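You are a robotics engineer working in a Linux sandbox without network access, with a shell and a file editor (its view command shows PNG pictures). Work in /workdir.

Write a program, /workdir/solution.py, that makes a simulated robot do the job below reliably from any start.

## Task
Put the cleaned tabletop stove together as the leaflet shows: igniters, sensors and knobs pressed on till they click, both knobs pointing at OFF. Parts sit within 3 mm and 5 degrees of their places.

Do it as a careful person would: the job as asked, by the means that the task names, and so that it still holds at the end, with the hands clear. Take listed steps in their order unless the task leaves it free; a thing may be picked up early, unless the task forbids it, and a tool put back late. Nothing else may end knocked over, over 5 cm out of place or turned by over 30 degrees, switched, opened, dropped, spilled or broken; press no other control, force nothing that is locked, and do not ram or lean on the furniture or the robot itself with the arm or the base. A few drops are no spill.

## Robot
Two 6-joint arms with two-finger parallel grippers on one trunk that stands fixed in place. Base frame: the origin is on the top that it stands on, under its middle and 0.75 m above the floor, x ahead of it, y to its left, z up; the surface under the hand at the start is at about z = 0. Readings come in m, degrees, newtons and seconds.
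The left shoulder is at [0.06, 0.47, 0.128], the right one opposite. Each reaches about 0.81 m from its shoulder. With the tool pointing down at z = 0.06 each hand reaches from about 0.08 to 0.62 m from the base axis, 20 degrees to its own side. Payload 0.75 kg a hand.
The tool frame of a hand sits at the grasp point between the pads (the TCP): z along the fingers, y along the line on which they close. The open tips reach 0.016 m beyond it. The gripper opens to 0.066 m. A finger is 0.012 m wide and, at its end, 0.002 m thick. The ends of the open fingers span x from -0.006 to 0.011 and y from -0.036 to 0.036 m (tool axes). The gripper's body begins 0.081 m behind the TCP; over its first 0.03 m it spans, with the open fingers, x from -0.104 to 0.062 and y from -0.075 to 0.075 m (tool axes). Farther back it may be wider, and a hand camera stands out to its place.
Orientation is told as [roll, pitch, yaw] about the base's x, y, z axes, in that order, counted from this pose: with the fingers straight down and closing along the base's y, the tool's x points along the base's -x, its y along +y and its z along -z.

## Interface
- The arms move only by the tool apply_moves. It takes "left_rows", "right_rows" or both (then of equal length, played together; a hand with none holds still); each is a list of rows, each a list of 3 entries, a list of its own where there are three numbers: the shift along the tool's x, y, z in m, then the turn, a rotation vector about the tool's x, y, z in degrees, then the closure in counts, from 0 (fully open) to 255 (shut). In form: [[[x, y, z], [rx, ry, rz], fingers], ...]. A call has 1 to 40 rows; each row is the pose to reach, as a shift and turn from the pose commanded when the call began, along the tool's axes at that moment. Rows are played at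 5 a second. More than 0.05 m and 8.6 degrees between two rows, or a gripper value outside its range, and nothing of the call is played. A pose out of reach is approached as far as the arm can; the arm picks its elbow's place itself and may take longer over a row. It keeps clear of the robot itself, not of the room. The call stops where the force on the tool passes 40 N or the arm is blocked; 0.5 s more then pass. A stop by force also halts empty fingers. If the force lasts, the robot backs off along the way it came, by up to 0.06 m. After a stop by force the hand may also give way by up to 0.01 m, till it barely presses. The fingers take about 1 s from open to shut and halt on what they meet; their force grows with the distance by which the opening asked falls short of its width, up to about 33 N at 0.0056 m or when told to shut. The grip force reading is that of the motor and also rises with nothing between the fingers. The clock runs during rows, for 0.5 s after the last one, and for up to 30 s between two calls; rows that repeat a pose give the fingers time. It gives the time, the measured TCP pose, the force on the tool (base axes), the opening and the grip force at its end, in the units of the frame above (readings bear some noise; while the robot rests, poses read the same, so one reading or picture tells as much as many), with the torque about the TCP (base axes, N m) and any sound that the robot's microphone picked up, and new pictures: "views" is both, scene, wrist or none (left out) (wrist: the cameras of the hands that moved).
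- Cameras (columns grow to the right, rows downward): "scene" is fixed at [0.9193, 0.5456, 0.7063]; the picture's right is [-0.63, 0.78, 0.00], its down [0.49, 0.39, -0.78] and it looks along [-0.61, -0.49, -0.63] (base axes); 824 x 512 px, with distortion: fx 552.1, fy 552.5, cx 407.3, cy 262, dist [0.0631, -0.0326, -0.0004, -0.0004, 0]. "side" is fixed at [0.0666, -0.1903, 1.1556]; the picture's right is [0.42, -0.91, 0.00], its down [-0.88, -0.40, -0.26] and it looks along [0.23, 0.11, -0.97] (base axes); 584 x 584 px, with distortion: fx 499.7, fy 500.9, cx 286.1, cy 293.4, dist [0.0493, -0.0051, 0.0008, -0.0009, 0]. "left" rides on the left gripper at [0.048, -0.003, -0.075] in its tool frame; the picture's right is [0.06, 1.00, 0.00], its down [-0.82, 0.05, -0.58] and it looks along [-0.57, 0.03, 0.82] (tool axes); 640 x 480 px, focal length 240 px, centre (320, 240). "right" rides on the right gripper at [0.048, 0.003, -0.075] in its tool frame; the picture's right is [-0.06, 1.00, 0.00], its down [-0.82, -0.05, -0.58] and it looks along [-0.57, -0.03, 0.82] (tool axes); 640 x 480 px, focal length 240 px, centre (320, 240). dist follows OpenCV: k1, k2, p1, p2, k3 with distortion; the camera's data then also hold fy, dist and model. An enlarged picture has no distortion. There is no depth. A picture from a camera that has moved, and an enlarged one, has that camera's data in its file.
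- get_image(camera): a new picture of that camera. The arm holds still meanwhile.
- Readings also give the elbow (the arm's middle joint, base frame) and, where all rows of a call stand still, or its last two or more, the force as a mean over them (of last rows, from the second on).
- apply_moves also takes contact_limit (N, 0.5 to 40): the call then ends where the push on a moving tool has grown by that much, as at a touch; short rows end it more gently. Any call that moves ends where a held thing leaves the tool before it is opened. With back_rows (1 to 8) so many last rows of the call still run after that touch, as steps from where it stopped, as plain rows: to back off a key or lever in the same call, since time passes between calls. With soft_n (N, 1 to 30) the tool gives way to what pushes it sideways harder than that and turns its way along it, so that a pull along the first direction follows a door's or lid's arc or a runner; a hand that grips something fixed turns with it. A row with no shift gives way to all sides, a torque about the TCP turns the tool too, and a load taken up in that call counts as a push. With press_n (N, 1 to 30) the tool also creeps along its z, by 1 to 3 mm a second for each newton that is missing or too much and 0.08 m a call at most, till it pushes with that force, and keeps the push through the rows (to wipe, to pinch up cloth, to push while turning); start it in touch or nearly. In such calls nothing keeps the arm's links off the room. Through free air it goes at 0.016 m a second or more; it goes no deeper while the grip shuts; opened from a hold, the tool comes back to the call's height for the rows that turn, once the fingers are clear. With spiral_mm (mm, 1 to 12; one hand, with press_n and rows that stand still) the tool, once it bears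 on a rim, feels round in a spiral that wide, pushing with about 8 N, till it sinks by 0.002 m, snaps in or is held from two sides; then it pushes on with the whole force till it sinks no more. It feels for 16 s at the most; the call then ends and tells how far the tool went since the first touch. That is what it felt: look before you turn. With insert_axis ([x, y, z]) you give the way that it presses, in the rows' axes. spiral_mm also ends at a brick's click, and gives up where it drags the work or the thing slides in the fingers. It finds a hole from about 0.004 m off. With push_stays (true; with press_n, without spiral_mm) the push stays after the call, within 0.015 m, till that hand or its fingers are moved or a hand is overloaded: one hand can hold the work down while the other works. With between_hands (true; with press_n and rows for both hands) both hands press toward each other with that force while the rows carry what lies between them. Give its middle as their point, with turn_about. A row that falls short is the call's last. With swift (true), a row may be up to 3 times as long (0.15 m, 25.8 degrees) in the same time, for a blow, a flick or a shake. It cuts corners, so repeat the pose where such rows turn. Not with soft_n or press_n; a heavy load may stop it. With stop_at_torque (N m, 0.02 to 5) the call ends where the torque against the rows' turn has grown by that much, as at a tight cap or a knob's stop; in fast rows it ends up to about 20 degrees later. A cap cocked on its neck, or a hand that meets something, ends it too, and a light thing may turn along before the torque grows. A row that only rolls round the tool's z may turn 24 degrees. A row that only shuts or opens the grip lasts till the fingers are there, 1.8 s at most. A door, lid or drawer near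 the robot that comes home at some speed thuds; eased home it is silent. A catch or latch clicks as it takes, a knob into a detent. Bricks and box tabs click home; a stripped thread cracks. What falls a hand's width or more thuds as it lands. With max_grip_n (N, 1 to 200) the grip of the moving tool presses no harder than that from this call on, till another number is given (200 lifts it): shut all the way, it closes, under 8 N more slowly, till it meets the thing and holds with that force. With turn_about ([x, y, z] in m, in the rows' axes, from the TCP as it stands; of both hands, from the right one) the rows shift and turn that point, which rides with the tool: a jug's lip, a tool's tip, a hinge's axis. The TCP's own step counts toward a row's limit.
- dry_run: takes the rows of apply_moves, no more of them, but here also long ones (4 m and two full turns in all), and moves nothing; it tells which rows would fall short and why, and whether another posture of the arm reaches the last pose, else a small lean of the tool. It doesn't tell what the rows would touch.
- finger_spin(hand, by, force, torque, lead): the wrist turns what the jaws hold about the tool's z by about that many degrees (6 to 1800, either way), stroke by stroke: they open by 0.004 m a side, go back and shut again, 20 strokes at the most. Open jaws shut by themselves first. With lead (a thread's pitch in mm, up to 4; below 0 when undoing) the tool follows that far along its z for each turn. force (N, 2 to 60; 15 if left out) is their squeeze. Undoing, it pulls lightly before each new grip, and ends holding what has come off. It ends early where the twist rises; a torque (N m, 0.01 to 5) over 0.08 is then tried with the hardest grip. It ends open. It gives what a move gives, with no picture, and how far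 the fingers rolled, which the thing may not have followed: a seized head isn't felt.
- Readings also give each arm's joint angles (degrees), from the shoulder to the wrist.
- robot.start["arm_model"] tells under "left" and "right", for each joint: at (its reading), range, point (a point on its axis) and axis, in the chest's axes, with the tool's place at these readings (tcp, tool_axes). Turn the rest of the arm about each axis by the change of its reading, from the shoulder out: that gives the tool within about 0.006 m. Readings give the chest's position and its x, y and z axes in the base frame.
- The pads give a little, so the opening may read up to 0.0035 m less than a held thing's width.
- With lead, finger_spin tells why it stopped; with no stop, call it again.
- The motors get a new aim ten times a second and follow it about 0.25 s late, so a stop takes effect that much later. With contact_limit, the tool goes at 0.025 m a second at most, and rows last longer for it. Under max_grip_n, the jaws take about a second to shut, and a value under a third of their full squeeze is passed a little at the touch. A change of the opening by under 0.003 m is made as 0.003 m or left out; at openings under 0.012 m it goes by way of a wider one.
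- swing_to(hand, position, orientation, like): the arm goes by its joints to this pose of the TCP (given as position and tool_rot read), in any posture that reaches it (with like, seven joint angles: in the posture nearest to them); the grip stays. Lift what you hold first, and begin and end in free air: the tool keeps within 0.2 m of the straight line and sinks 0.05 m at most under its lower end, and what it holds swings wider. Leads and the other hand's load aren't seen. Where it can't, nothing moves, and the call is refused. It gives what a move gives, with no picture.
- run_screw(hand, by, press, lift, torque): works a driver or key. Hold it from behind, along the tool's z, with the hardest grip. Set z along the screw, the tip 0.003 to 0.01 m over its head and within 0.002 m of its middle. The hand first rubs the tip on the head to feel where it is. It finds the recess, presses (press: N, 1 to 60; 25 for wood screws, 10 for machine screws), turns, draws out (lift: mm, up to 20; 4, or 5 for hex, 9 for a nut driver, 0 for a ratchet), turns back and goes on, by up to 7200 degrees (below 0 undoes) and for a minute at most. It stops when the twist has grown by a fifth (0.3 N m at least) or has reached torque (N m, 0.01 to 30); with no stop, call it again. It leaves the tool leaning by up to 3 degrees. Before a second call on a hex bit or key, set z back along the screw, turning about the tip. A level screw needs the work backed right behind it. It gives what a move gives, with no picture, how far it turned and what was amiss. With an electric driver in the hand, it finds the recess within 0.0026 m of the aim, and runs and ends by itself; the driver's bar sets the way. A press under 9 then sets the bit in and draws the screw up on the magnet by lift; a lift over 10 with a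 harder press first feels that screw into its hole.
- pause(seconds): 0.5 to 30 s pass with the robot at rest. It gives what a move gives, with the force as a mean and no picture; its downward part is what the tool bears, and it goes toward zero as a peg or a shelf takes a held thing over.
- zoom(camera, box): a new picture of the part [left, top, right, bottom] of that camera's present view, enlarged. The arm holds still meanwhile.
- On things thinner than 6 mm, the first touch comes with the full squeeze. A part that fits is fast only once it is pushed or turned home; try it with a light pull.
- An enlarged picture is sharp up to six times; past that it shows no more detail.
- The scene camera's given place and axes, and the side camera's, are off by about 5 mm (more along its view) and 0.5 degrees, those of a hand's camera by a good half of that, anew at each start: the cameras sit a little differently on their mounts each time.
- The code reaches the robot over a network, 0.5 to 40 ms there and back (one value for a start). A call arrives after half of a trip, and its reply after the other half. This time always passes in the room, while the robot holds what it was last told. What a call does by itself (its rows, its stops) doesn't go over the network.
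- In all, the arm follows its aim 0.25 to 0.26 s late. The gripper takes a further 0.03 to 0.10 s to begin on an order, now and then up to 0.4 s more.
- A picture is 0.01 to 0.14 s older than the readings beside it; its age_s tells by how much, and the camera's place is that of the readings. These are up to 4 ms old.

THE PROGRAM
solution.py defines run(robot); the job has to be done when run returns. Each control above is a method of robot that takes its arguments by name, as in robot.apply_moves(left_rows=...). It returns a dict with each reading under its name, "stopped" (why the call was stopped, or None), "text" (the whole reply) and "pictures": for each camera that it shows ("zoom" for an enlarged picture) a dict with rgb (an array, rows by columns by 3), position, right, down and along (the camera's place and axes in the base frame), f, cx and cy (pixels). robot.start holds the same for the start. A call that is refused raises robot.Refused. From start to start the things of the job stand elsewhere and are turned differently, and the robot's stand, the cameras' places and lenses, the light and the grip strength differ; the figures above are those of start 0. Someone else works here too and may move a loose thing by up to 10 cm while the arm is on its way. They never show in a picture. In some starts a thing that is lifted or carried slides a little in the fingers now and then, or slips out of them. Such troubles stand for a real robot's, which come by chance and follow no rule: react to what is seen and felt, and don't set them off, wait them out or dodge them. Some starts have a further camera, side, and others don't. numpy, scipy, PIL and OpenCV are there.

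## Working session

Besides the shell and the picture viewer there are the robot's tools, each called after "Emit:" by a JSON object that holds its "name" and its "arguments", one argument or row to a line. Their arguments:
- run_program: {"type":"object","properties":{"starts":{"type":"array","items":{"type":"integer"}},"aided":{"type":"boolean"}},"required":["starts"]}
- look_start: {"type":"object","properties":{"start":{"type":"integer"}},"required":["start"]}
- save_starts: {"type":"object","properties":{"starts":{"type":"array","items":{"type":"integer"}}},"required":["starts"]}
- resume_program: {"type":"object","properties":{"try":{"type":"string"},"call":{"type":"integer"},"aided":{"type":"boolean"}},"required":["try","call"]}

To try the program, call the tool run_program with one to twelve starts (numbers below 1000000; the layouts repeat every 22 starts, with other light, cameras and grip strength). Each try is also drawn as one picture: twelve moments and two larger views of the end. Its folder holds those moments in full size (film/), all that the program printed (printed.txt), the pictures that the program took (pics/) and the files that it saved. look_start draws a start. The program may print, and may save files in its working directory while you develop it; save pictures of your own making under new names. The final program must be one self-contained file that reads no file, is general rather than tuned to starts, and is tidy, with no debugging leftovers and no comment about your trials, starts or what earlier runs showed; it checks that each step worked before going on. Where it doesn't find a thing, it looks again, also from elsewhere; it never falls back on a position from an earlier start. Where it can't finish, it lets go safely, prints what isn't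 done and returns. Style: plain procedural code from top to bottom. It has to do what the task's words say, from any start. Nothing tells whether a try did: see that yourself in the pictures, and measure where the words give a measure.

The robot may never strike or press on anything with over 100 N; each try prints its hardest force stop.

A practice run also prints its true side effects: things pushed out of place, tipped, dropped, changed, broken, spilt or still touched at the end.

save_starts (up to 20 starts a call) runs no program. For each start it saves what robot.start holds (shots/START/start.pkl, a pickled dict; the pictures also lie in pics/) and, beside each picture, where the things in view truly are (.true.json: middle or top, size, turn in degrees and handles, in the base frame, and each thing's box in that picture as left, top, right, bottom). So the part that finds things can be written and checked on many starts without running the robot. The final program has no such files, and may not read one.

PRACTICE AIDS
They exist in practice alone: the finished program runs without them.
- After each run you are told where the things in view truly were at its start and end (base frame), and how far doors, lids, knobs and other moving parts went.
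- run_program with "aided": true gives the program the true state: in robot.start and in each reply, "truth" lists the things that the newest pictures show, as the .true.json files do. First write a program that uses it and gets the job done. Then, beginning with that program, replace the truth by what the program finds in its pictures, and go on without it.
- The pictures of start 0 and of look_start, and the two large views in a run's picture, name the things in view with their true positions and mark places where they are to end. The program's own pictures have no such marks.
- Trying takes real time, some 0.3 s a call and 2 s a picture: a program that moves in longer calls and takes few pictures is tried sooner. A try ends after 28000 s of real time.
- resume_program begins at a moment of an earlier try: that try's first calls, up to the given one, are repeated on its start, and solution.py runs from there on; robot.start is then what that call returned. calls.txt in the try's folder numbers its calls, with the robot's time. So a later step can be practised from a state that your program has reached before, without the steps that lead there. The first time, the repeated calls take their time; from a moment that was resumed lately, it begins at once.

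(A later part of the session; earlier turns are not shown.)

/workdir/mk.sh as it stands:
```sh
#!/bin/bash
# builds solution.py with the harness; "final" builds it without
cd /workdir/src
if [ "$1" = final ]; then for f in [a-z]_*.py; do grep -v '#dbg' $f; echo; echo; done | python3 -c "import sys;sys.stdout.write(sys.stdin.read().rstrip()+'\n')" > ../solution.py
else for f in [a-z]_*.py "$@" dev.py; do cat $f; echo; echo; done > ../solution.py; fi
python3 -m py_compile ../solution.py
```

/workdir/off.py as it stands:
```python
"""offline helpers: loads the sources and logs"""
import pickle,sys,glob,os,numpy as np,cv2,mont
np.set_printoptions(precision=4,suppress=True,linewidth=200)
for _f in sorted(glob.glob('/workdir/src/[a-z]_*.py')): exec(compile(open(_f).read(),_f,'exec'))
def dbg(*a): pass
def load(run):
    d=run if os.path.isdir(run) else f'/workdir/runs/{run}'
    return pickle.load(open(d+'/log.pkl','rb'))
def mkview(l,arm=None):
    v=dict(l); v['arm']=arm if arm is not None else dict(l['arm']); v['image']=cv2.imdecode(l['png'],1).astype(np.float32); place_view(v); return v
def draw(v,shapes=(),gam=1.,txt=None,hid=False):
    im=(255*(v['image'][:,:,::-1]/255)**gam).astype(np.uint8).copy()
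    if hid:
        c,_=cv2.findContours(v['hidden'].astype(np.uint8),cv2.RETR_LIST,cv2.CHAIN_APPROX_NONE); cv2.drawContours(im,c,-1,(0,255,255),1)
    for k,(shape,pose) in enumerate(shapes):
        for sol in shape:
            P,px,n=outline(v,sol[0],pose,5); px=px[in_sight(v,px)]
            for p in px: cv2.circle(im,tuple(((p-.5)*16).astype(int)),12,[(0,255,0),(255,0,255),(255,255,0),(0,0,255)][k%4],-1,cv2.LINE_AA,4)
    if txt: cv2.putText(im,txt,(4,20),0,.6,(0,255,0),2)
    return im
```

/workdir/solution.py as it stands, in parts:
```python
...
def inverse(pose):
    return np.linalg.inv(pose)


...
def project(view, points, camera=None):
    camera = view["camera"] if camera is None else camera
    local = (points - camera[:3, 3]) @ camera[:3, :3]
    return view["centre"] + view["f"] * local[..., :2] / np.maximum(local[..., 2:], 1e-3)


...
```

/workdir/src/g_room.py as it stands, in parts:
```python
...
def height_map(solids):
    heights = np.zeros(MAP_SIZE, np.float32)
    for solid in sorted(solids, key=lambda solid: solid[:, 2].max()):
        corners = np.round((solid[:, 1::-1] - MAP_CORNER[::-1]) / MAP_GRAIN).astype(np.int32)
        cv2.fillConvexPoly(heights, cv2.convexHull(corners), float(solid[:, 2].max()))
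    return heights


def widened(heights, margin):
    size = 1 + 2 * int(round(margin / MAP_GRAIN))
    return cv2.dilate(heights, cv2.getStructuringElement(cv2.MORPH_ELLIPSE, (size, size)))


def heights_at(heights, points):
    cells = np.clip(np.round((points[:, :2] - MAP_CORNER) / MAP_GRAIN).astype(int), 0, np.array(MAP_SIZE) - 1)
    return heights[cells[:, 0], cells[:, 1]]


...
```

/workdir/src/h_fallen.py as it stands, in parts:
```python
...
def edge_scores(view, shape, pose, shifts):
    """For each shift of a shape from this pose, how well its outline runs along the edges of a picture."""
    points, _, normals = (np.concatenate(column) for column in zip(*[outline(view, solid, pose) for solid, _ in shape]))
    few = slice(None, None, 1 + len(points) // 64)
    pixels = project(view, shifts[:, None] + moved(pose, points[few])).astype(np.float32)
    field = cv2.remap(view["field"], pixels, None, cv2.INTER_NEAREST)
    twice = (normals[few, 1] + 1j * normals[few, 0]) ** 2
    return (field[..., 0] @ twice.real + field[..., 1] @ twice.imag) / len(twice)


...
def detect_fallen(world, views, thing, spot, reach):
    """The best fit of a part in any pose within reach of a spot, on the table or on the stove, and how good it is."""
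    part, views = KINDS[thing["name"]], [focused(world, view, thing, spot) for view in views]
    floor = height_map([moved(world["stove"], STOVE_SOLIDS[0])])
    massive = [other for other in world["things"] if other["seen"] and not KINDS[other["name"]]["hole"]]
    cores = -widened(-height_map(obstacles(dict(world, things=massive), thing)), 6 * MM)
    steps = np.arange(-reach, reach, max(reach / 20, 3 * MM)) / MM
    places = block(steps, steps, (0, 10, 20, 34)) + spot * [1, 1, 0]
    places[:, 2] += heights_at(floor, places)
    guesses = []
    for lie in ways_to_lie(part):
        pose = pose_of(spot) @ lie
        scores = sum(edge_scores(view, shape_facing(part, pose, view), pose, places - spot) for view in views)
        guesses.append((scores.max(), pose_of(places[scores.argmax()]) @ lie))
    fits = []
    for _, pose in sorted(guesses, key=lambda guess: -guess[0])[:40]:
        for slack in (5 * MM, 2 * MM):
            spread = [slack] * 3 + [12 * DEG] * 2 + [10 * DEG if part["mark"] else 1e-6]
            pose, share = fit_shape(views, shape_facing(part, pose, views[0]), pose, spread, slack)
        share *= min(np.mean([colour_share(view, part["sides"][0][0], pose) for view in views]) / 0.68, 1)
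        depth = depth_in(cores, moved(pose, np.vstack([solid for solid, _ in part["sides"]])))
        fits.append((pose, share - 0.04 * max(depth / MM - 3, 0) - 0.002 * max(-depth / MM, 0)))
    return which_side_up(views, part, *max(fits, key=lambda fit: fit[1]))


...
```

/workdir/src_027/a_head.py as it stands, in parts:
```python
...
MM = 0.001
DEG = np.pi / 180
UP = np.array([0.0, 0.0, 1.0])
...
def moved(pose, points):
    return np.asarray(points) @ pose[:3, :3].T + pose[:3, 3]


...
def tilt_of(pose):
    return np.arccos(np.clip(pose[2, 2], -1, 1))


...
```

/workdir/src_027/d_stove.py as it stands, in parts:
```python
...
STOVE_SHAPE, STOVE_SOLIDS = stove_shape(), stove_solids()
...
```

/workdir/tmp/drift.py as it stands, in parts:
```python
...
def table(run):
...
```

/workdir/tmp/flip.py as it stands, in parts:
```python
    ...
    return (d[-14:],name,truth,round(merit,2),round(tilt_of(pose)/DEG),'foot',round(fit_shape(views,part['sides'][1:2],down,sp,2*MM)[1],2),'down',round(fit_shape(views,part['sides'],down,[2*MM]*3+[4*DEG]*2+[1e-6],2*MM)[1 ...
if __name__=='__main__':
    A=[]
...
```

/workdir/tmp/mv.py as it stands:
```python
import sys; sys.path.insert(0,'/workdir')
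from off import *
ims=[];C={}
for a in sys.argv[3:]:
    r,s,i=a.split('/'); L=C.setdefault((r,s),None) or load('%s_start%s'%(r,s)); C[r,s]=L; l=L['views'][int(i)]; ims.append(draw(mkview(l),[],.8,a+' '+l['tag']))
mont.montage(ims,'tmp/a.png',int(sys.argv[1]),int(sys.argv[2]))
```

```bash
cd /workdir; for s in 134 155 136 138 139; do echo "#### $s"; grep -E "DROP|closely|truth|aside|TROUBLE|GAVE|lost|MOVED|reply: [^N]" runs/029_start$s/dbg.txt | cut -c1-190; done
```

```text
#### 134
98 DROP drip ring 3 20 [ 0.522 -0.352  0.133] from [ 0.522 -0.353  0.001]
99 TROUBLE drip ring the held thing left the tool
109 closely drip ring [32, 33, 34] [ 0.522 -0.352  0.03 ] 0.103 0.9 [ 0.521 -0.354  0.002] 0
115 closely drip ring [35, 36, 37] [ 0.521 -0.354  0.01 ] 0.02 0.79 [ 0.521 -0.354  0.002] 0
115   truth True [([0.429, 0.036, 0.066], 0), ([0.507, -0.354, 0.008], 0)]
154 DROP large burner base 25 31 [0.441 0.038 0.108] from [0.227 0.374 0.003]
155 TROUBLE large burner base the held thing left the tool
164 closely large burner base [44, 45, 46] [0.44  0.037 0.03 ] 0.084 0.8 [0.43  0.071 0.064] 2
170 closely large burner base [47, 48, 49] [0.43  0.071 0.087] 0.02 0.78 [0.43  0.071 0.064] 2
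170   truth True [([0.417, 0.071, 0.077], 0)]
170 =aside= large burner base left 1.5 pitch -16 [0.43  0.071 0.064] to [0.48 0.24 0.  ] tilt 0
207 closely large burner base [52, 53, 54] [0.482 0.239 0.03 ] 0.084 0.73 [0.482 0.238 0.002] 2
213 closely large burner base [55, 56, 57] [0.482 0.238 0.025] 0.02 0.8 [0.482 0.238 0.002] 2
213   truth True [([0.471, 0.237, 0.014], 0)]
391 lost knob 84 0.2909090909090909 [0.227 0.07  0.   ]
399 DROP pan support 16 26 [0.371 0.071 0.138] from [0.212 0.234 0.002]
400 TROUBLE pan support the held thing left the tool
410 closely pan support [86, 87, 88] [0.372 0.071 0.03 ] 0.106 0.32 [0.442 0.031 0.076] 15
410   truth False [([0.307, 0.12, 0.071], 37), ([0.291, -0.36, 0.034], 0)]
416 closely pan support [89, 90, 91] [0.502 0.071 0.03 ] 0.106 0.34 [0.436 0.032 0.093] 30
416   truth False [([0.307, 0.12, 0.071], 37), ([0.291, -0.36, 0.034], 0)]
422 closely pan support [92, 93, 94] [0.437 0.183 0.03 ] 0.106 0.31 [0.456 0.081 0.095] 30
422   truth False [([0.307, 0.12, 0.071], 37), ([0.291, -0.36, 0.034], 0)]
428 closely pan support [95, 96, 97] [0.307 0.183 0.03 ] 0.106 0.33 [0.373 0.078 0.128] 43
428   truth False [([0.307, 0.12, 0.071], 37), ([0.291, -0.36, 0.034], 0)]
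434 closely pan support [98, 99, 100] [0.242 0.071 0.03 ] 0.106 0.25 [0.33  0.088 0.061] 3
434   truth False [([0.307, 0.12, 0.071], 37), ([0.291, -0.36, 0.034], 0)]
442 closely pan support [101, 102, 103] [ 0.307 -0.042  0.03 ] 0.106 0.33 [0.414 0.026 0.081] 13
442   truth False [([0.307, 0.12, 0.071], 37), ([0.291, -0.36, 0.034], 0)]
448 closely pan support [104, 105, 106] [ 0.437 -0.042  0.03 ] 0.106 0.33 [0.438 0.029 0.075] 15
448   truth False [([0.307, 0.12, 0.071], 37), ([0.291, -0.36, 0.034], 0)]
448 GAVE UP pan support
453 lost flame sensor 107 0.4666666666666667 [ 0.209  0.011 -0.   ]
453 MOVED
#### 155
52 lost drip ring 22 0.5645933014354066 [ 0.554 -0.354 -0.001]
68 DROP drip ring 18 27 [0.443 0.057 0.159] from [ 0.518  0.243 -0.   ]
69 TROUBLE drip ring the held thing left the tool
79 closely drip ring [27, 28, 29] [0.443 0.056 0.03 ] 0.103 0.83 [0.464 0.108 0.059] 6
85 closely drip ring [30, 31, 32] [0.464 0.109 0.067] 0.02 0.92 [0.464 0.108 0.06 ] 6
85   truth True [([0.463, 0.111, 0.067], 6), ([0.558, -0.351, 0.008], 0)]
85 =aside= drip ring left 1.2 pitch 0 [0.464 0.108 0.06 ] to [0.46 0.24 0.  ] tilt 0
123 closely drip ring [35, 36, 37] [0.46  0.239 0.03 ] 0.103 0.96 [0.458 0.24  0.   ] 0
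129 closely drip ring [38, 39, 40] [0.458 0.24  0.008] 0.02 0.97 [0.458 0.241 0.   ] 0
129   truth True [([0.455, 0.243, 0.008], 0), ([0.558, -0.351, 0.008], 0)]
190 DROP large burner base 15 23 [0.414 0.095 0.107] from [0.246 0.37  0.001]
191 TROUBLE large burner base the held thing left the tool
200 closely large burner base [51, 52, 53] [0.415 0.094 0.03 ] 0.084 0.71 [0.392 0.174 0.003] 20
206 closely large burner base [54, 55, 56] [0.398 0.178 0.024] 0.02 0.82 [0.398 0.178 0.   ] 1
206   truth True [([0.396, 0.18, 0.014], 0)]
420 DROP pan support 15 25 [0.4   0.097 0.137] from [0.273 0.238 0.   ]
421 TROUBLE pan support the held thing left the tool
431 closely pan support [87, 88, 89] [0.4   0.097 0.03 ] 0.106 0.32 [0.419 0.039 0.079] 15
431   truth False [([0.266, 0.238, 0.061], 108), ([0.295, -0.343, 0.034], 0)]
437 closely pan support [90, 91, 92] [0.53  0.097 0.03 ] 0.106 0.34 [0.421 0.037 0.074] 15
437   truth False [([0.266, 0.238, 0.061], 108), ([0.295, -0.343, 0.034], 0)]
443 closely pan support [93, 94, 95] [0.465 0.21  0.03 ] 0.106 0.26 [0.467 0.102 0.103] 29
443   truth False [([0.266, 0.238, 0.061], 108), ([0.295, -0.343, 0.034], 0)]
449 closely pan support [96, 97, 98] [0.335 0.21  0.03 ] 0.106 0.18 [0.312 0.187 0.048] 45
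449   truth False [([0.266, 0.238, 0.061], 108), ([0.295, -0.343, 0.034], 0)]
455 closely pan support [99, 100, 101] [0.27  0.097 0.03 ] 0.106 0.19 [0.376 0.036 0.121] 61
455   truth False [([0.266, 0.238, 0.061], 108), ([0.295, -0.343, 0.034], 0)]
463 closely pan support [102, 103, 104] [ 0.335 -0.015  0.03 ] 0.106 0.34 [0.422 0.038 0.072] 14
463   truth False [([0.266, 0.238, 0.061], 108), ([0.295, -0.343, 0.034], 0)]
469 closely pan support [105, 106, 107] [ 0.465 -0.015  0.03 ] 0.106 0.3 [0.429 0.026 0.077] 15
469   truth False [([0.266, 0.238, 0.061], 108), ([0.295, -0.343, 0.034], 0)]
469 GAVE UP pan support
474 lost bezel 108 0.020202020202020204 [ 0.227  0.13  -0.001]
474 MOVED
#### 136
65 DROP drip ring 14 23 [0.438 0.079 0.118] from [ 0.462  0.236 -0.001]
66 TROUBLE drip ring the held thing left the tool
76 closely drip ring [25, 26, 27] [0.439 0.079 0.03 ] 0.103 0.87 [0.448 0.12  0.058] 6
82 closely drip ring [28, 29, 30] [0.448 0.121 0.066] 0.02 0.93 [0.448 0.12  0.058] 6
82   truth True [([0.45, 0.118, 0.067], 6), ([0.508, -0.367, 0.008], 0)]
82 =aside= drip ring left 2.0 pitch 0 [0.448 0.12  0.058] to [0.48 0.25 0.  ] tilt 0
119 closely drip ring [33, 34, 35] [0.483 0.248 0.03 ] 0.103 0.96 [ 0.483  0.248 -0.001] 0
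125 closely drip ring [36, 37, 38] [0.483 0.248 0.006] 0.02 0.97 [ 0.483  0.248 -0.001] 0
125   truth True [([0.486, 0.244, 0.008], 0), ([0.508, -0.367, 0.008], 0)]
162 DROP drip ring 10 20 [ 0.469 -0.221  0.165] from [ 0.508 -0.364 -0.   ]
163 TROUBLE drip ring the held thing left the tool
173 closely drip ring [45, 46, 47] [ 0.47  -0.222  0.03 ] 0.103 0.94 [ 0.462 -0.311  0.   ] 1
179 closely drip ring [48, 49, 50] [ 0.462 -0.311  0.008] 0.02 0.94 [ 0.462 -0.311 -0.   ] 0
179   truth True [([0.428, 0.037, 0.066], 0), ([0.463, -0.314, 0.008], 0)]
239 DROP large burner base 9 22 [0.27  0.154 0.107] from [ 0.167  0.275 -0.   ]
240 TROUBLE large burner base the held thing left the tool
249 closely large burner base [59, 60, 61] [0.271 0.153 0.03 ] 0.084 0.83 [ 0.228  0.19  -0.   ] 2
255 closely large burner base [62, 63, 64] [0.228 0.19  0.022] 0.02 0.8 [ 0.227  0.19  -0.001] 2
255   truth True [([0.231, 0.188, 0.014], 0)]
468 DROP pan support 12 25 [0.387 0.153 0.136] from [ 0.303  0.244 -0.001]
469 TROUBLE pan support the held thing left the tool
479 closely pan support [95, 96, 97] [0.387 0.153 0.03 ] 0.106 0.71 [0.37  0.173 0.035] 29
485 closely pan support [98, 99, 100] [0.37  0.176 0.039] 0.02 0.72 [0.37  0.173 0.035] 29
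485   truth True [([0.373, 0.187, 0.065], 29), ([0.285, -0.347, 0.034], 0)]
485 =aside= pan support left 7.3 pitch -16 [0.37  0.173 0.035] to [0.27 0.3  0.  ] tilt 0
524 closely pan support [103, 104, 105] [0.271 0.3   0.03 ] 0.106 0.89 [ 0.272  0.3   -0.001] 0
530 closely pan support [106, 107, 108] [0.272 0.3   0.004] 0.02 0.88 [ 0.272  0.3   -0.001] 0
530   truth True [([0.276, 0.297, 0.034], 0), ([0.285, -0.347, 0.034], 0)]
569 DROP pan support 18 25 [ 0.417 -0.16   0.134] from [ 0.285 -0.345 -0.   ]
570 TROUBLE pan support the held thing left the tool
580 closely pan support [115, 116, 117] [ 0.418 -0.159  0.03 ] 0.106 0.31 [ 0.421 -0.15   0.075] 16
580   truth False [([0.428, 0.036, 0.092], 0), ([0.421, -0.288, 0.067], 33)]
586 closely pan support [118, 119, 120] [ 0.548 -0.159  0.03 ] 0.106 0.26 [ 0.448 -0.134  0.111] 46
586   truth False [([0.428, 0.036, 0.092], 0), ([0.421, -0.288, 0.067], 33)]
592 closely pan support [121, 122, 123] [ 0.483 -0.047  0.03 ] 0.106 0.41 [ 0.423 -0.149  0.055] 0
592   truth False [([0.428, 0.036, 0.092], 0), ([0.421, -0.288, 0.067], 33)]
598 closely pan support [124, 125, 126] [ 0.353 -0.047  0.03 ] 0.106 0.45 [ 0.423 -0.152  0.068] 10
604 closely pan support [127, 128, 129] [ 0.423 -0.152  0.073] 0.02 0.29 [ 0.43  -0.148  0.093] 30
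604   truth False [([0.428, 0.036, 0.092], 0), ([0.421, -0.288, 0.067], 33)]
610 closely pan support [130, 131, 132] [ 0.288 -0.159  0.03 ] 0.106 0.26 [ 0.392 -0.153  0.119] 59
610   truth False [([0.428, 0.036, 0.092], 0), ([0.421, -0.288, 0.067], 33)]
616 closely pan support [133, 134, 135] [ 0.353 -0.272  0.03 ] 0.106 0.7 [ 0.42  -0.267  0.039] 33
622 closely pan support [136, 137, 138] [ 0.42  -0.27   0.044] 0.02 0.71 [ 0.42  -0.267  0.039] 33
622   truth True [([0.428, 0.036, 0.092], 0), ([0.421, -0.288, 0.067], 33)]
622 =aside= pan support right 3.2 pitch 16 [ 0.42  -0.267  0.039] to [ 0.41 -0.48  0.  ] tilt 0
659 closely pan support [141, 142, 143] [ 0.411 -0.48   0.03 ] 0.106 0.9 [ 0.409 -0.48   0.   ] 0
665 closely pan support [144, 145, 146] [ 0.409 -0.48   0.005] 0.02 0.88 [ 0.409 -0.48   0.   ] 0
665   truth True [([0.428, 0.036, 0.092], 0), ([0.408, -0.483, 0.034], 0)]
725 lost bezel 156 0.006535947712418301 [ 0.209 -0.222 -0.   ]
725 MOVED
728 lost bezel 157 0.0 [ 0.209 -0.222 -0.   ]
#### 138
67 DROP drip ring 6 19 [0.469 0.084 0.11 ] from [0.469 0.148 0.   ]
68 TROUBLE drip ring the held thing left the tool
78 closely drip ring [26, 27, 28] [0.469 0.084 0.03 ] 0.103 0.97 [0.474 0.134 0.   ] 0
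84 closely drip ring [29, 30, 31] [0.474 0.134 0.008] 0.02 0.97 [ 0.473  0.134 -0.   ] 0
84   truth True [([0.471, 0.136, 0.008], 0), ([0.433, -0.428, 0.008], 0)]
172 lost small burner base 45 0.03278688524590164 [ 0.172 -0.597  0.001]
172 MOVED
174 lost small burner base 46 0.04950495049504951 [ 0.172 -0.597  0.001]
288 DROP large burner cap 16 30 [0.451 0.101 0.128] from [0.329 0.345 0.001]
289 TROUBLE large burner cap the held thing left the tool
298 closely large burner cap [63, 64, 65] [0.452 0.099 0.03 ] 0.084 0.95 [0.455 0.15  0.001] 1
304 closely large burner cap [66, 67, 68] [0.455 0.15  0.01 ] 0.02 0.88 [0.455 0.15  0.001] 2
304   truth True [([0.452, 0.152, 0.007], 0)]
390 DROP pan support 7 40 [0.255 0.133 0.131] from [ 0.281  0.137 -0.001]
391 TROUBLE pan support the held thing left the tool
402 closely pan support [81, 82, 83] [0.254 0.131 0.03 ] 0.106 0.87 [0.282 0.108 0.001] 0
408 closely pan support [84, 85, 86] [0.282 0.108 0.006] 0.02 0.6 [0.282 0.108 0.   ] 0
408   truth True [([0.279, 0.11, 0.034], 0), ([0.271, -0.455, 0.034], 0)]
#### 139
92 DROP drip ring 3 17 [ 0.493 -0.41   0.101] from [ 0.494 -0.41  -0.001]
93 TROUBLE drip ring the held thing left the tool
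103 closely drip ring [30, 31, 32] [ 0.493 -0.41   0.03 ] 0.103 0.88 [ 0.495 -0.41  -0.001] 0
109 closely drip ring [33, 34, 35] [ 0.495 -0.41   0.007] 0.02 0.89 [ 0.495 -0.41  -0.001] 0
109   truth True [([0.428, -0.014, 0.066], 0), ([0.493, -0.402, 0.008], 0)]
167 DROP large burner base 10 21 [0.298 0.05  0.107] from [0.153 0.188 0.001]
168 TROUBLE large burner base the held thing left the tool
177 closely large burner base [44, 45, 46] [0.298 0.05  0.03 ] 0.084 0.83 [ 0.253  0.097 -0.001] 2
183 closely large burner base [47, 48, 49] [0.254 0.097 0.021] 0.02 0.82 [ 0.253  0.097 -0.001] 2
183   truth True [([0.245, 0.102, 0.014], 0)]
298 DROP large burner cap 14 26 [0.439 0.171 0.128] from [0.315 0.419 0.001]
299 TROUBLE large burner cap the held thing left the tool
308 closely large burner cap [68, 69, 70] [0.44 0.17 0.03] 0.084 0.86 [0.421 0.193 0.012] 176
314 closely large burner cap [71, 72, 73] [0.42  0.193 0.003] 0.02 0.86 [0.421 0.193 0.012] 179
314   truth True [([0.41, 0.199, 0.007], 180)]
314 =aside= large burner cap left 32.9 pitch -152 [0.421 0.193 0.012] to [0.283 0.406 0.028] tilt 84
350 closely large burner cap [76, 77, 78] [0.281 0.406 0.03 ] 0.084 0.77 [0.303 0.439 0.001] 5
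356 closely large burner cap [79, 80, 81] [0.303 0.438 0.011] 0.02 0.8 [0.303 0.439 0.   ] 1
356   truth True [([0.29, 0.443, 0.007], 0)]
```

```bash
cd /workdir; python3 tmp/mv.py 3 640 029/134/86 029/134/87 029/134/88 029/134/95 029/134/96 029/134/97 029/155/96 029/155/97 029/155/98; grep -hE -A14 "FUSSY" runs/029_start13[48]/dbg.txt | grep -vE "  sink" | cut -c1-130 | head -70; grep -h "shoulder back" runs/029*/dbg.txt | cut -c1-110
```

```text
313 FUSSY
314 shoulder back 0.07394766286476984 [-0.1 -1.3  9.5  0.3 -8.8  0.3]
321 lowered 7 [0.153 0.4   0.263] [ 0.118 -0.001 -0.023]
322 gap 0.0429 0.0427 32.6
324 in hand 74 0.85 0.88 [ 0.007 -0.663 -0.556] [-0.8 -1.  -0. ] 0.0429
330 lowered 6 [ 0.8  0.6 -0.6] [ 0.7  0.5 -0. ]
334 rests [0.574 0.454 0.347] 9.2 0.5
338 check 75 0.9 [0.303 0.136 0.034] [-0.185 -0.026 -0.   ]
338 == large burner cap left 3.3 pitch -16 [0.354 0.501 0.001]
347 lowered 3 [0.  0.3 0.8] [0.301 0.11  0.018]
348 gap 0.0558 0.0551 33.0
--
501 FUSSY
507 lowered 5 [ 0.446 -0.404 -0.596] [-1.5 -0.8 -0.2]
508 gap 0.0398 0.0407 32.6
510 in hand 114 0.86 0.87 [-0.33   0.674  0.014] [ 0.196 -0.221 -0.015] 0.0398
514 lowered 4 [-1.3  0.6 -2. ] [0.294 0.214 0.165]
519 rests [ 0.4 -0.8 -0.4] 5.6 0.5
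523 check 115 0.95 [ 0.  -1.3 -0.9] [0.404 0.6   0.   ]
523 == bezel right 0.0 pitch 0 [ 0.179 -0.24   0.   ]
533 lowered 3 [-0.6  0.6  1. ] [ 0.069 -0.116 -0.087]
534 gap 0.041 0.0407 33.0
--
226 FUSSY
227 shoulder back 0.07329244737936429 [ -0.4  -4.   15.1   1.  -12.7  -0.2]
236 lowered 8 [ 0.3 -0.4  0.9] [-0.24  -0.356 -0.003]
237 gap 0.0549 0.0547 24.9
239 in hand 55 0.89 0.91 [-0.479  0.184  0.647] [ 0.354 -0.138 -0.049] 0.0549
242 lowered 3 [0.251 0.525 0.625] [-0.154  0.224 -0.079]
247 rests [ 0.329 -0.384  0.346] 0.2 -0.1
251 check 56 0.91 [-0.5  0.3  1.4] [ 0.062 -0.377 -0.   ]
251 == small flame ring right 0.0 pitch 0 [ 0.37  -0.606  0.   ]
261 lowered 4 [ 0.021 -0.145  0.022] [0.032 0.219 0.474]
--
328 FUSSY
329 shoulder back 0.06916943081240286 [ -0.1  -1.4  10.1  -0.2 -10.3   0.7]
336 lowered 7 [0.094 0.191 0.279] [ 0.1   -0.095  0.065]
337 gap 0.0561 0.0551 24.8
339 in hand 73 0.97 0.99 [-0.656  0.349  0.282] [ 0.2 -1.2 -0. ] 0.0561
345 lowered 6 [-0.3  0.5 -2.3] [ 0.006  0.294 -0.126]
351 rests [ 2.1 -2.6  0.6] 8.8 -0.6
355 check 74 0.96 [ 1.3 -1.4  0.4] [ 0.055  0.382 -0.   ]
355 == small burner cap right 0.4 pitch 0 [ 0.453 -0.551  0.   ]
365 lowered 4 [-0.6 -0.2 -1.4] [0.057 0.194 0.026]
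--
492 FUSSY
498 lowered 5 [-0.669 -0.005  0.511] [-0.003  0.264  0.111]
499 gap 0.0406 0.0407 24.7
501 in hand 99 0.92 0.94 [-0.565 -0.157  0.453] [ 0.492  0.317 -0.007] 0.0406
505 lowered 4 [-0.2  0.6  0.8] [ 0.299 -0.283  0.108]
511 rests [ 0.1  0.9 -0.4] 4.8 0.3
515 check 100 0.95 [-0.363  0.402 -0.311] [0.203 0.3   0.   ]
515 == bezel right 0.0 pitch 0 [ 0.184 -0.334  0.   ]
522 lowered 3 [0.511 0.163 0.394] [-0.051 -0.115  0.098]
314 shoulder back 0.07394766286476984 [-0.1 -1.3  9.5  0.3 -8.8  0.3]
485 shoulder back 0.02454498089180987 [ -0.   -2.8   8.9   1.6 -12.9  -1.5]
541 shoulder back 0.03900734793101074 [-0.2 -1.3  6.5  0.6 -5.7 -1.4]
227 shoulder back 0.07329244737936429 [ -0.4  -4.   15.1   1.  -12.7  -0.2]
329 shoulder back 0.06916943081240286 [ -0.1  -1.4  10.1  -0.2 -10.3   0.7]
423 shoulder back 0.03746551366901793 [-0.3 -1.3  6.3 -0.2 -6.3  1.1]
436 shoulder back 0.07624266555000697 [  0.8  -2.5  12.7  -2.7 -10.5   3.9]
445 shoulder back 0.03270812070878362 [-0.3 -1.2  5.8 -0.5 -5.3  1.3]
494 shoulder back 0.08186914019007376 [-0.2 -1.7 11.1  0.4 -9.4 -0.6]
```

View /workdir/tmp/a.png

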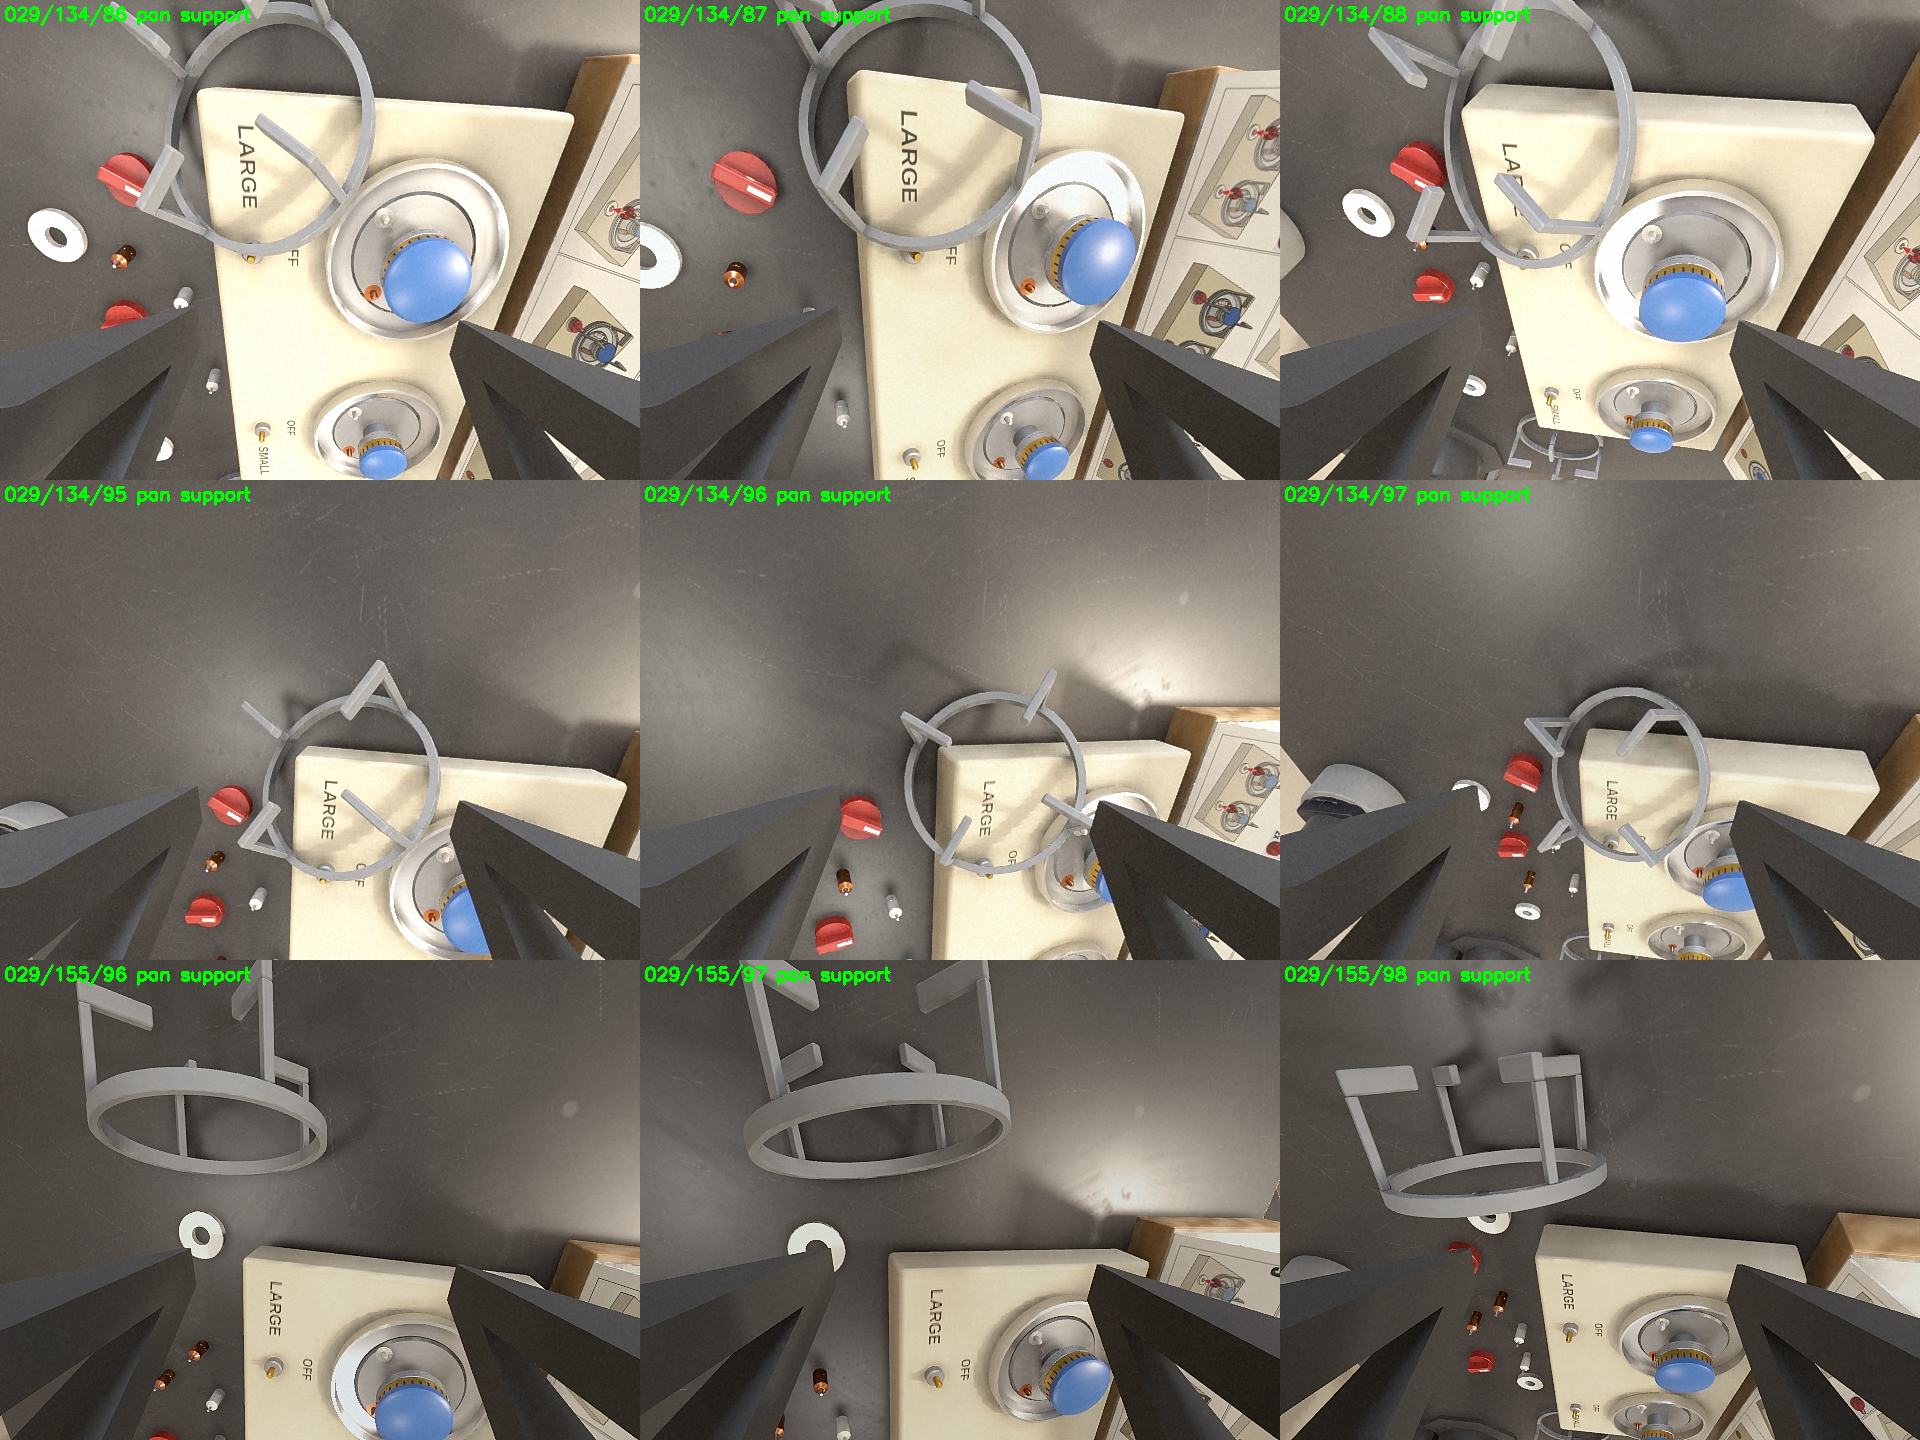

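```bash
cd /workdir; python3 - <<'E'
p='src/h_fallen.py'; s=open(p).read()
s=s.replace('''    floor = height_map([moved(world["stove"], STOVE_SOLIDS[0])])
''','''    stove = height_map([moved(world["stove"], STOVE_SOLIDS[0])])
''')
s=s.replace('''    places[:, 2] += heights_at(floor, places)
''','''    floors = (stove, -widened(-stove, part["rim"][0] * MM))  # Near the stove's edge it may reach down to the table.
    places = np.unique(np.vstack([places + heights_at(floor, places)[:, None] * UP for floor in floors]), axis=0)
''')
open(p,'w').write(s)
E
cat > tmp/fl2.py <<'E'
import sys,time; sys.path.insert(0,'/workdir')
from off import *
from multiprocessing import Pool
import re
def one(a):
    d,name,ids,pos,reach,old,truth=a
    L=load(d); views=[mkview(L['views'][i]) for i in ids]; l=L['views'][ids[0]]
    world=dict(stove=l['stove'],things=l['things'],arms=[]); thing=[t for t in l['things'] if t['name']==name and not t['seen']][0]
    t0=time.time(); pose,merit=detect_fallen(world,views,thing,pos,reach)
    return (d[-12:],name,ids[0],'spot',pos[:2],'old',old,'new',round(merit,2),np.round(pose[:3,3],3),round(tilt_of(pose)/DEG),truth,'%.0fs'%(time.time()-t0))
if __name__=='__main__':
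    A=[]
    for d in [f'/workdir/runs/{r}' for r in sys.argv[2:]]:
        T=open(d+'/dbg.txt').read().split('\n')
        for k,t in enumerate(T):
            m=re.match(r'\d+ closely (%s) \[([\d, ]+)\] \[(.*?)\] (0\.\d\d\d) (\S+)'%sys.argv[1],t)
            if m:
                tr=[x for x in T[k+1:k+3] if 'truth' in x][0]; tr=eval(tr[tr.index('['):]); pos=np.array(m.group(3).split(),float)
                tr=min(tr,key=lambda t:np.abs(np.array(t[0][:2])-pos[:2]).max()) if tr else None
                A.append((d,m.group(1),eval('['+m.group(2)+']'),pos,float(m.group(4)),m.group(5),tr))
    for r in Pool(2).map(one,A): print(*r)
E
time python3 tmp/fl2.py "pan support" 029_start134 029_start136 028_start137
```

```text
029_start134 pan support 86 spot [0.372 0.071] old 0.32 new 0.32 [0.447 0.045 0.077] 16 ([0.307, 0.12, 0.071], 37) 65s
029_start134 pan support 89 spot [0.502 0.071] old 0.34 new 0.32 [0.437 0.039 0.075] 15 ([0.307, 0.12, 0.071], 37) 61s
029_start134 pan support 92 spot [0.437 0.183] old 0.31 new 0.5 [0.334 0.102 0.045] 42 ([0.307, 0.12, 0.071], 37) 69s
029_start134 pan support 95 spot [0.307 0.183] old 0.33 new 0.68 [0.332 0.103 0.045] 37 ([0.307, 0.12, 0.071], 37) 46s
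029_start134 pan support 98 spot [0.242 0.071] old 0.25 new 0.71 [0.332 0.103 0.045] 37 ([0.307, 0.12, 0.071], 37) 60s
029_start134 pan support 101 spot [ 0.307 -0.042] old 0.33 new 0.3 [0.406 0.025 0.095] 29 ([0.307, 0.12, 0.071], 37) 59s
029_start134 pan support 104 spot [ 0.437 -0.042] old 0.33 new 0.33 [0.439 0.029 0.075] 15 ([0.307, 0.12, 0.071], 37) 76s
029_start136 pan support 95 spot [0.387 0.153] old 0.71 new 0.71 [0.37  0.173 0.035] 29 ([0.373, 0.187, 0.065], 29) 72s
029_start136 pan support 103 spot [0.271 0.3  ] old 0.89 new 0.89 [ 0.272  0.3   -0.001] 0 ([0.276, 0.297, 0.034], 0) 40s
029_start136 pan support 115 spot [ 0.418 -0.159] old 0.31 new 0.29 [ 0.421 -0.147  0.054] 1 ([0.421, -0.288, 0.067], 33) 61s
029_start136 pan support 118 spot [ 0.548 -0.159] old 0.26 new 0.22 [ 0.495 -0.165  0.122] 61 ([0.421, -0.288, 0.067], 33) 59s
029_start136 pan support 121 spot [ 0.483 -0.047] old 0.41 new 0.41 [ 0.423 -0.149  0.055] 0 ([0.428, 0.036, 0.092], 0) 53s
029_start136 pan support 124 spot [ 0.353 -0.047] old 0.45 new 0.39 [ 0.421 -0.148  0.058] 1 ([0.428, 0.036, 0.092], 0) 55s
029_start136 pan support 130 spot [ 0.288 -0.159] old 0.26 new 0.26 [ 0.392 -0.152  0.12 ] 59 ([0.421, -0.288, 0.067], 33) 71s
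029_start136 pan support 133 spot [ 0.353 -0.272] old 0.7 new 0.7 [ 0.42  -0.267  0.039] 33 ([0.421, -0.288, 0.067], 33) 53s
029_start136 pan support 141 spot [ 0.411 -0.48 ] old 0.9 new 0.9 [ 0.409 -0.48   0.   ] 0 ([0.408, -0.483, 0.034], 0) 37s
028_start137 pan support 92 spot [0.418 0.141] old 0.86 new 0.86 [0.381 0.16  0.038] 33 ([0.386, 0.178, 0.067], 33) 67s
028_start137 pan support 100 spot [0.268 0.301] old 0.88 new 0.88 [ 0.27   0.301 -0.001] 0 ([0.275, 0.3, 0.034], 0) 39s
028_start137 pan support 112 spot [ 0.283 -0.346] old 0.79 new 0.79 [ 0.264 -0.362 -0.001] 1 ([0.267, -0.362, 0.034], 0) 31s
real	9m5.056s
user	16m28.445s
sys	1m20.351s
```

```bash
cd /workdir; python3 - <<'E'
p='src/h_fallen.py'; s=open(p).read()
old=s[s.index("    pixels = project(view, shifts[:, None]"):s.index("    twice = (normals")]
s=s.replace(old,'''    ahead = moved(inverse(view["camera"]) @ pose, points[few]).T.astype(np.float32)
    aside = (shifts @ view["camera"][:3, :3]).T.astype(np.float32)
    x, y, z = aside[:, :, None] + ahead[:, None, :]
    scale, centre = np.float32(view["f"]) / np.maximum(z, 1e-3), view["centre"].astype(np.float32)
    field = cv2.remap(view["field"], centre[0] + scale * x, centre[1] + scale * y, cv2.INTER_NEAREST)
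''')
open(p,'w').write(s)
E
cp tmp/fl2.py tmp/fl3.py; sed -i 's/Pool(2).map(one,A)/map(one,A[2:5])/' tmp/fl3.py; python3 tmp/fl3.py "pan support" 029_start134; ./mk.sh final; awk 'length>120{print FILENAME":"FNR": "length}' solution.py | wc -l; wc -l solution.py; awk 'length>120 && !/#dbg/{print FILENAME":"FNR": "$0}' src/[a-z]_*.py
```

```text
029_start134 pan support 92 spot [0.437 0.183] old 0.31 new 0.5 [0.334 0.102 0.045] 42 ([0.307, 0.12, 0.071], 37) 18s
029_start134 pan support 95 spot [0.307 0.183] old 0.33 new 0.68 [0.332 0.103 0.045] 37 ([0.307, 0.12, 0.071], 37) 15s
029_start134 pan support 98 spot [0.242 0.071] old 0.25 new 0.71 [0.332 0.103 0.045] 37 ([0.307, 0.12, 0.071], 37) 19s
27
1368 solution.py
src/b_arm.py:37:     lean = np.arctan2(np.hypot(*wrist[:2]), wrist[2]) - np.arctan2(FOREARM * np.sin(bend), upper + FOREARM * np.cos(bend))
src/b_arm.py:135:         return np.r_[(moved(goal, point) - moved(hand, point)) / (0.2, 0.2, 0.6) / MM, turn_of(goal @ inverse(hand)) / DEG]
src/b_arm.py:183:     order(arm, "swing_to", hand=arm["name"], position=tcp[:3, 3].tolist(), orientation=angles.tolist(), like=like.tolist())
src/c_vision.py:123:             shift, ok = find_edges(view, pixels[seen], normals[seen], np.clip(np.ptp(pixels, axis=0).max() / 3, 2, reach), change)
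src/c_vision.py:138:         return np.concatenate([misfit(view, match, guess @ pose_of(y[:3], y[3:])) for view, match in zip(views, matches)])
src/d_stove.py:53:             guesses.append(pose_of((*(corner + (a + b) / 2 * grain), STOVE_TOP), (0, 0, np.arctan2(-across[0], across[1]))))
src/e_calibrate.py:7:                      ((-0.05, 0.09), 0.18, 0, 0, -20), ((-0.04, 0.07), 0.22, -70, 5, -15), ((-0.03, 0.03), 0.26, -130, 5, 10))
src/f_parts.py:13:     return dict(dict(colour=colour, face=face, rim=rim, shape=shape, sides=[(solid, None) for solid in sides], hole=0, mark=None, clicks=0,
src/f_parts.py:14:                      topples=180, rights=90, middle=0, sure=0.64, shown=0.3, round=True, turns=[0], loose_grips=more.get("grips"),
src/f_parts.py:23:     shape = circles((6.1, 24, None)) + [(rings((6.1, 0), (6.1, 24), count=36), None), (rings((1.2, 34), count=12), None)]
src/f_parts.py:25:     return kind(colour, (4.3, 25.5), (6.1, 24), shape, sides, 34, clicks=19, entry=10, rights=10, sure=0.72, grips=[(0, 0, 12, 0, 11.2, 23)])
src/f_parts.py:31:     return kind("grey", (r - 2, 28), (r - 0.3, 28), shape, sides, 28, entry=17, grips=[(0, 0, 19.5, 0, 2 * r - 1.3, 66)])
src/f_parts.py:37:     return kind("yellow", (r - 5, 16), (r - 0.3, 16), shape, sides, 16, entry=5.5, middle=10.75, grips=[(0, 0, 7.5, 0, 2 * r - 1.3, 66)])
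src/f_parts.py:43:     return kind("blue", (r / 2, 13), (r + 0.6, 9), shape, sides, 14, entry=5, middle=8, grips=[(0, 0, 4, 0, 2 * r - 0.9, 66)])
src/f_parts.py:53:                         + [(bar, None) for bar in PAN_BARS], [rings((72.8, 0), (72.8, 10.2))], 67, topples=60, round=False, turns=range(0, 90, 15),
src/f_parts.py:55:                         solids=[rings((73, 0), (73, 10), count=24)] + [np.vstack([bar, bar * [1, 1, 0]]) for bar in PAN_BARS],
src/f_parts.py:68:     "bezel": kind("grey", (15, 8), (21, 8), circles((21, 8, None), (8.5, 8, None)), [rings((21, 0), (21, 8))], 8, entry=8, topples=90,
src/f_parts.py:84:     fits = (saturation < 0.3) & (value > 1.12) if name == "grey" else (saturation > 0.3) & (abs(wrapped(hue - middle, 360)) < width)
src/f_parts.py:103:     face, table = (colour_at(view, moved(pose, rings(circle))) for circle in (part["face"], np.add(part["rim"], (5, 0))))
src/f_parts.py:117:         fits.append(fit_standing(view, name, turned_to_mark(view, part["mark"], guess) if part["mark"] else guess, 3 * MM))
src/g_room.py:3: ROBOT_SOLIDS = [rings((55, 0), (55, 500), count=16)] + [rings((98, 0), (98, 160), at=(60, y), count=24) for y in (470, -470)]
src/g_room.py:144:     way = [(hand[2, 3], depth_in(heights, moved(hand, cloud)) + 25 * MM) for hand in [start] + arc(arm, start, goal, 0.015)]
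src/g_room.py:173:     """The least awkward arm, grip and turn with which to take a thing to one of the (cost, pose) that targets(pitch) gives."""
src/g_room.py:219:                 yield cost + (tilt / (20 * DEG)) ** 2 + 100 * falls_over, spot @ turn @ resting(part, pose_of(turn=(0, tilt, 0)))
src/g_room.py:223:     return best_plan(world, thing, part["loose_grips"], pitches, turns_of(24 if part["round"] else part["mark"][2]), targets)
src/h_fallen.py:29:     """A view with maps of where a thing's colour shows and of the edges there; what is known to look like it is left out."""
src/i_work.py:155:     """Puts the held part on its seat, presses it till it clicks if it is to, checks it, and sets it right if need be."""
```

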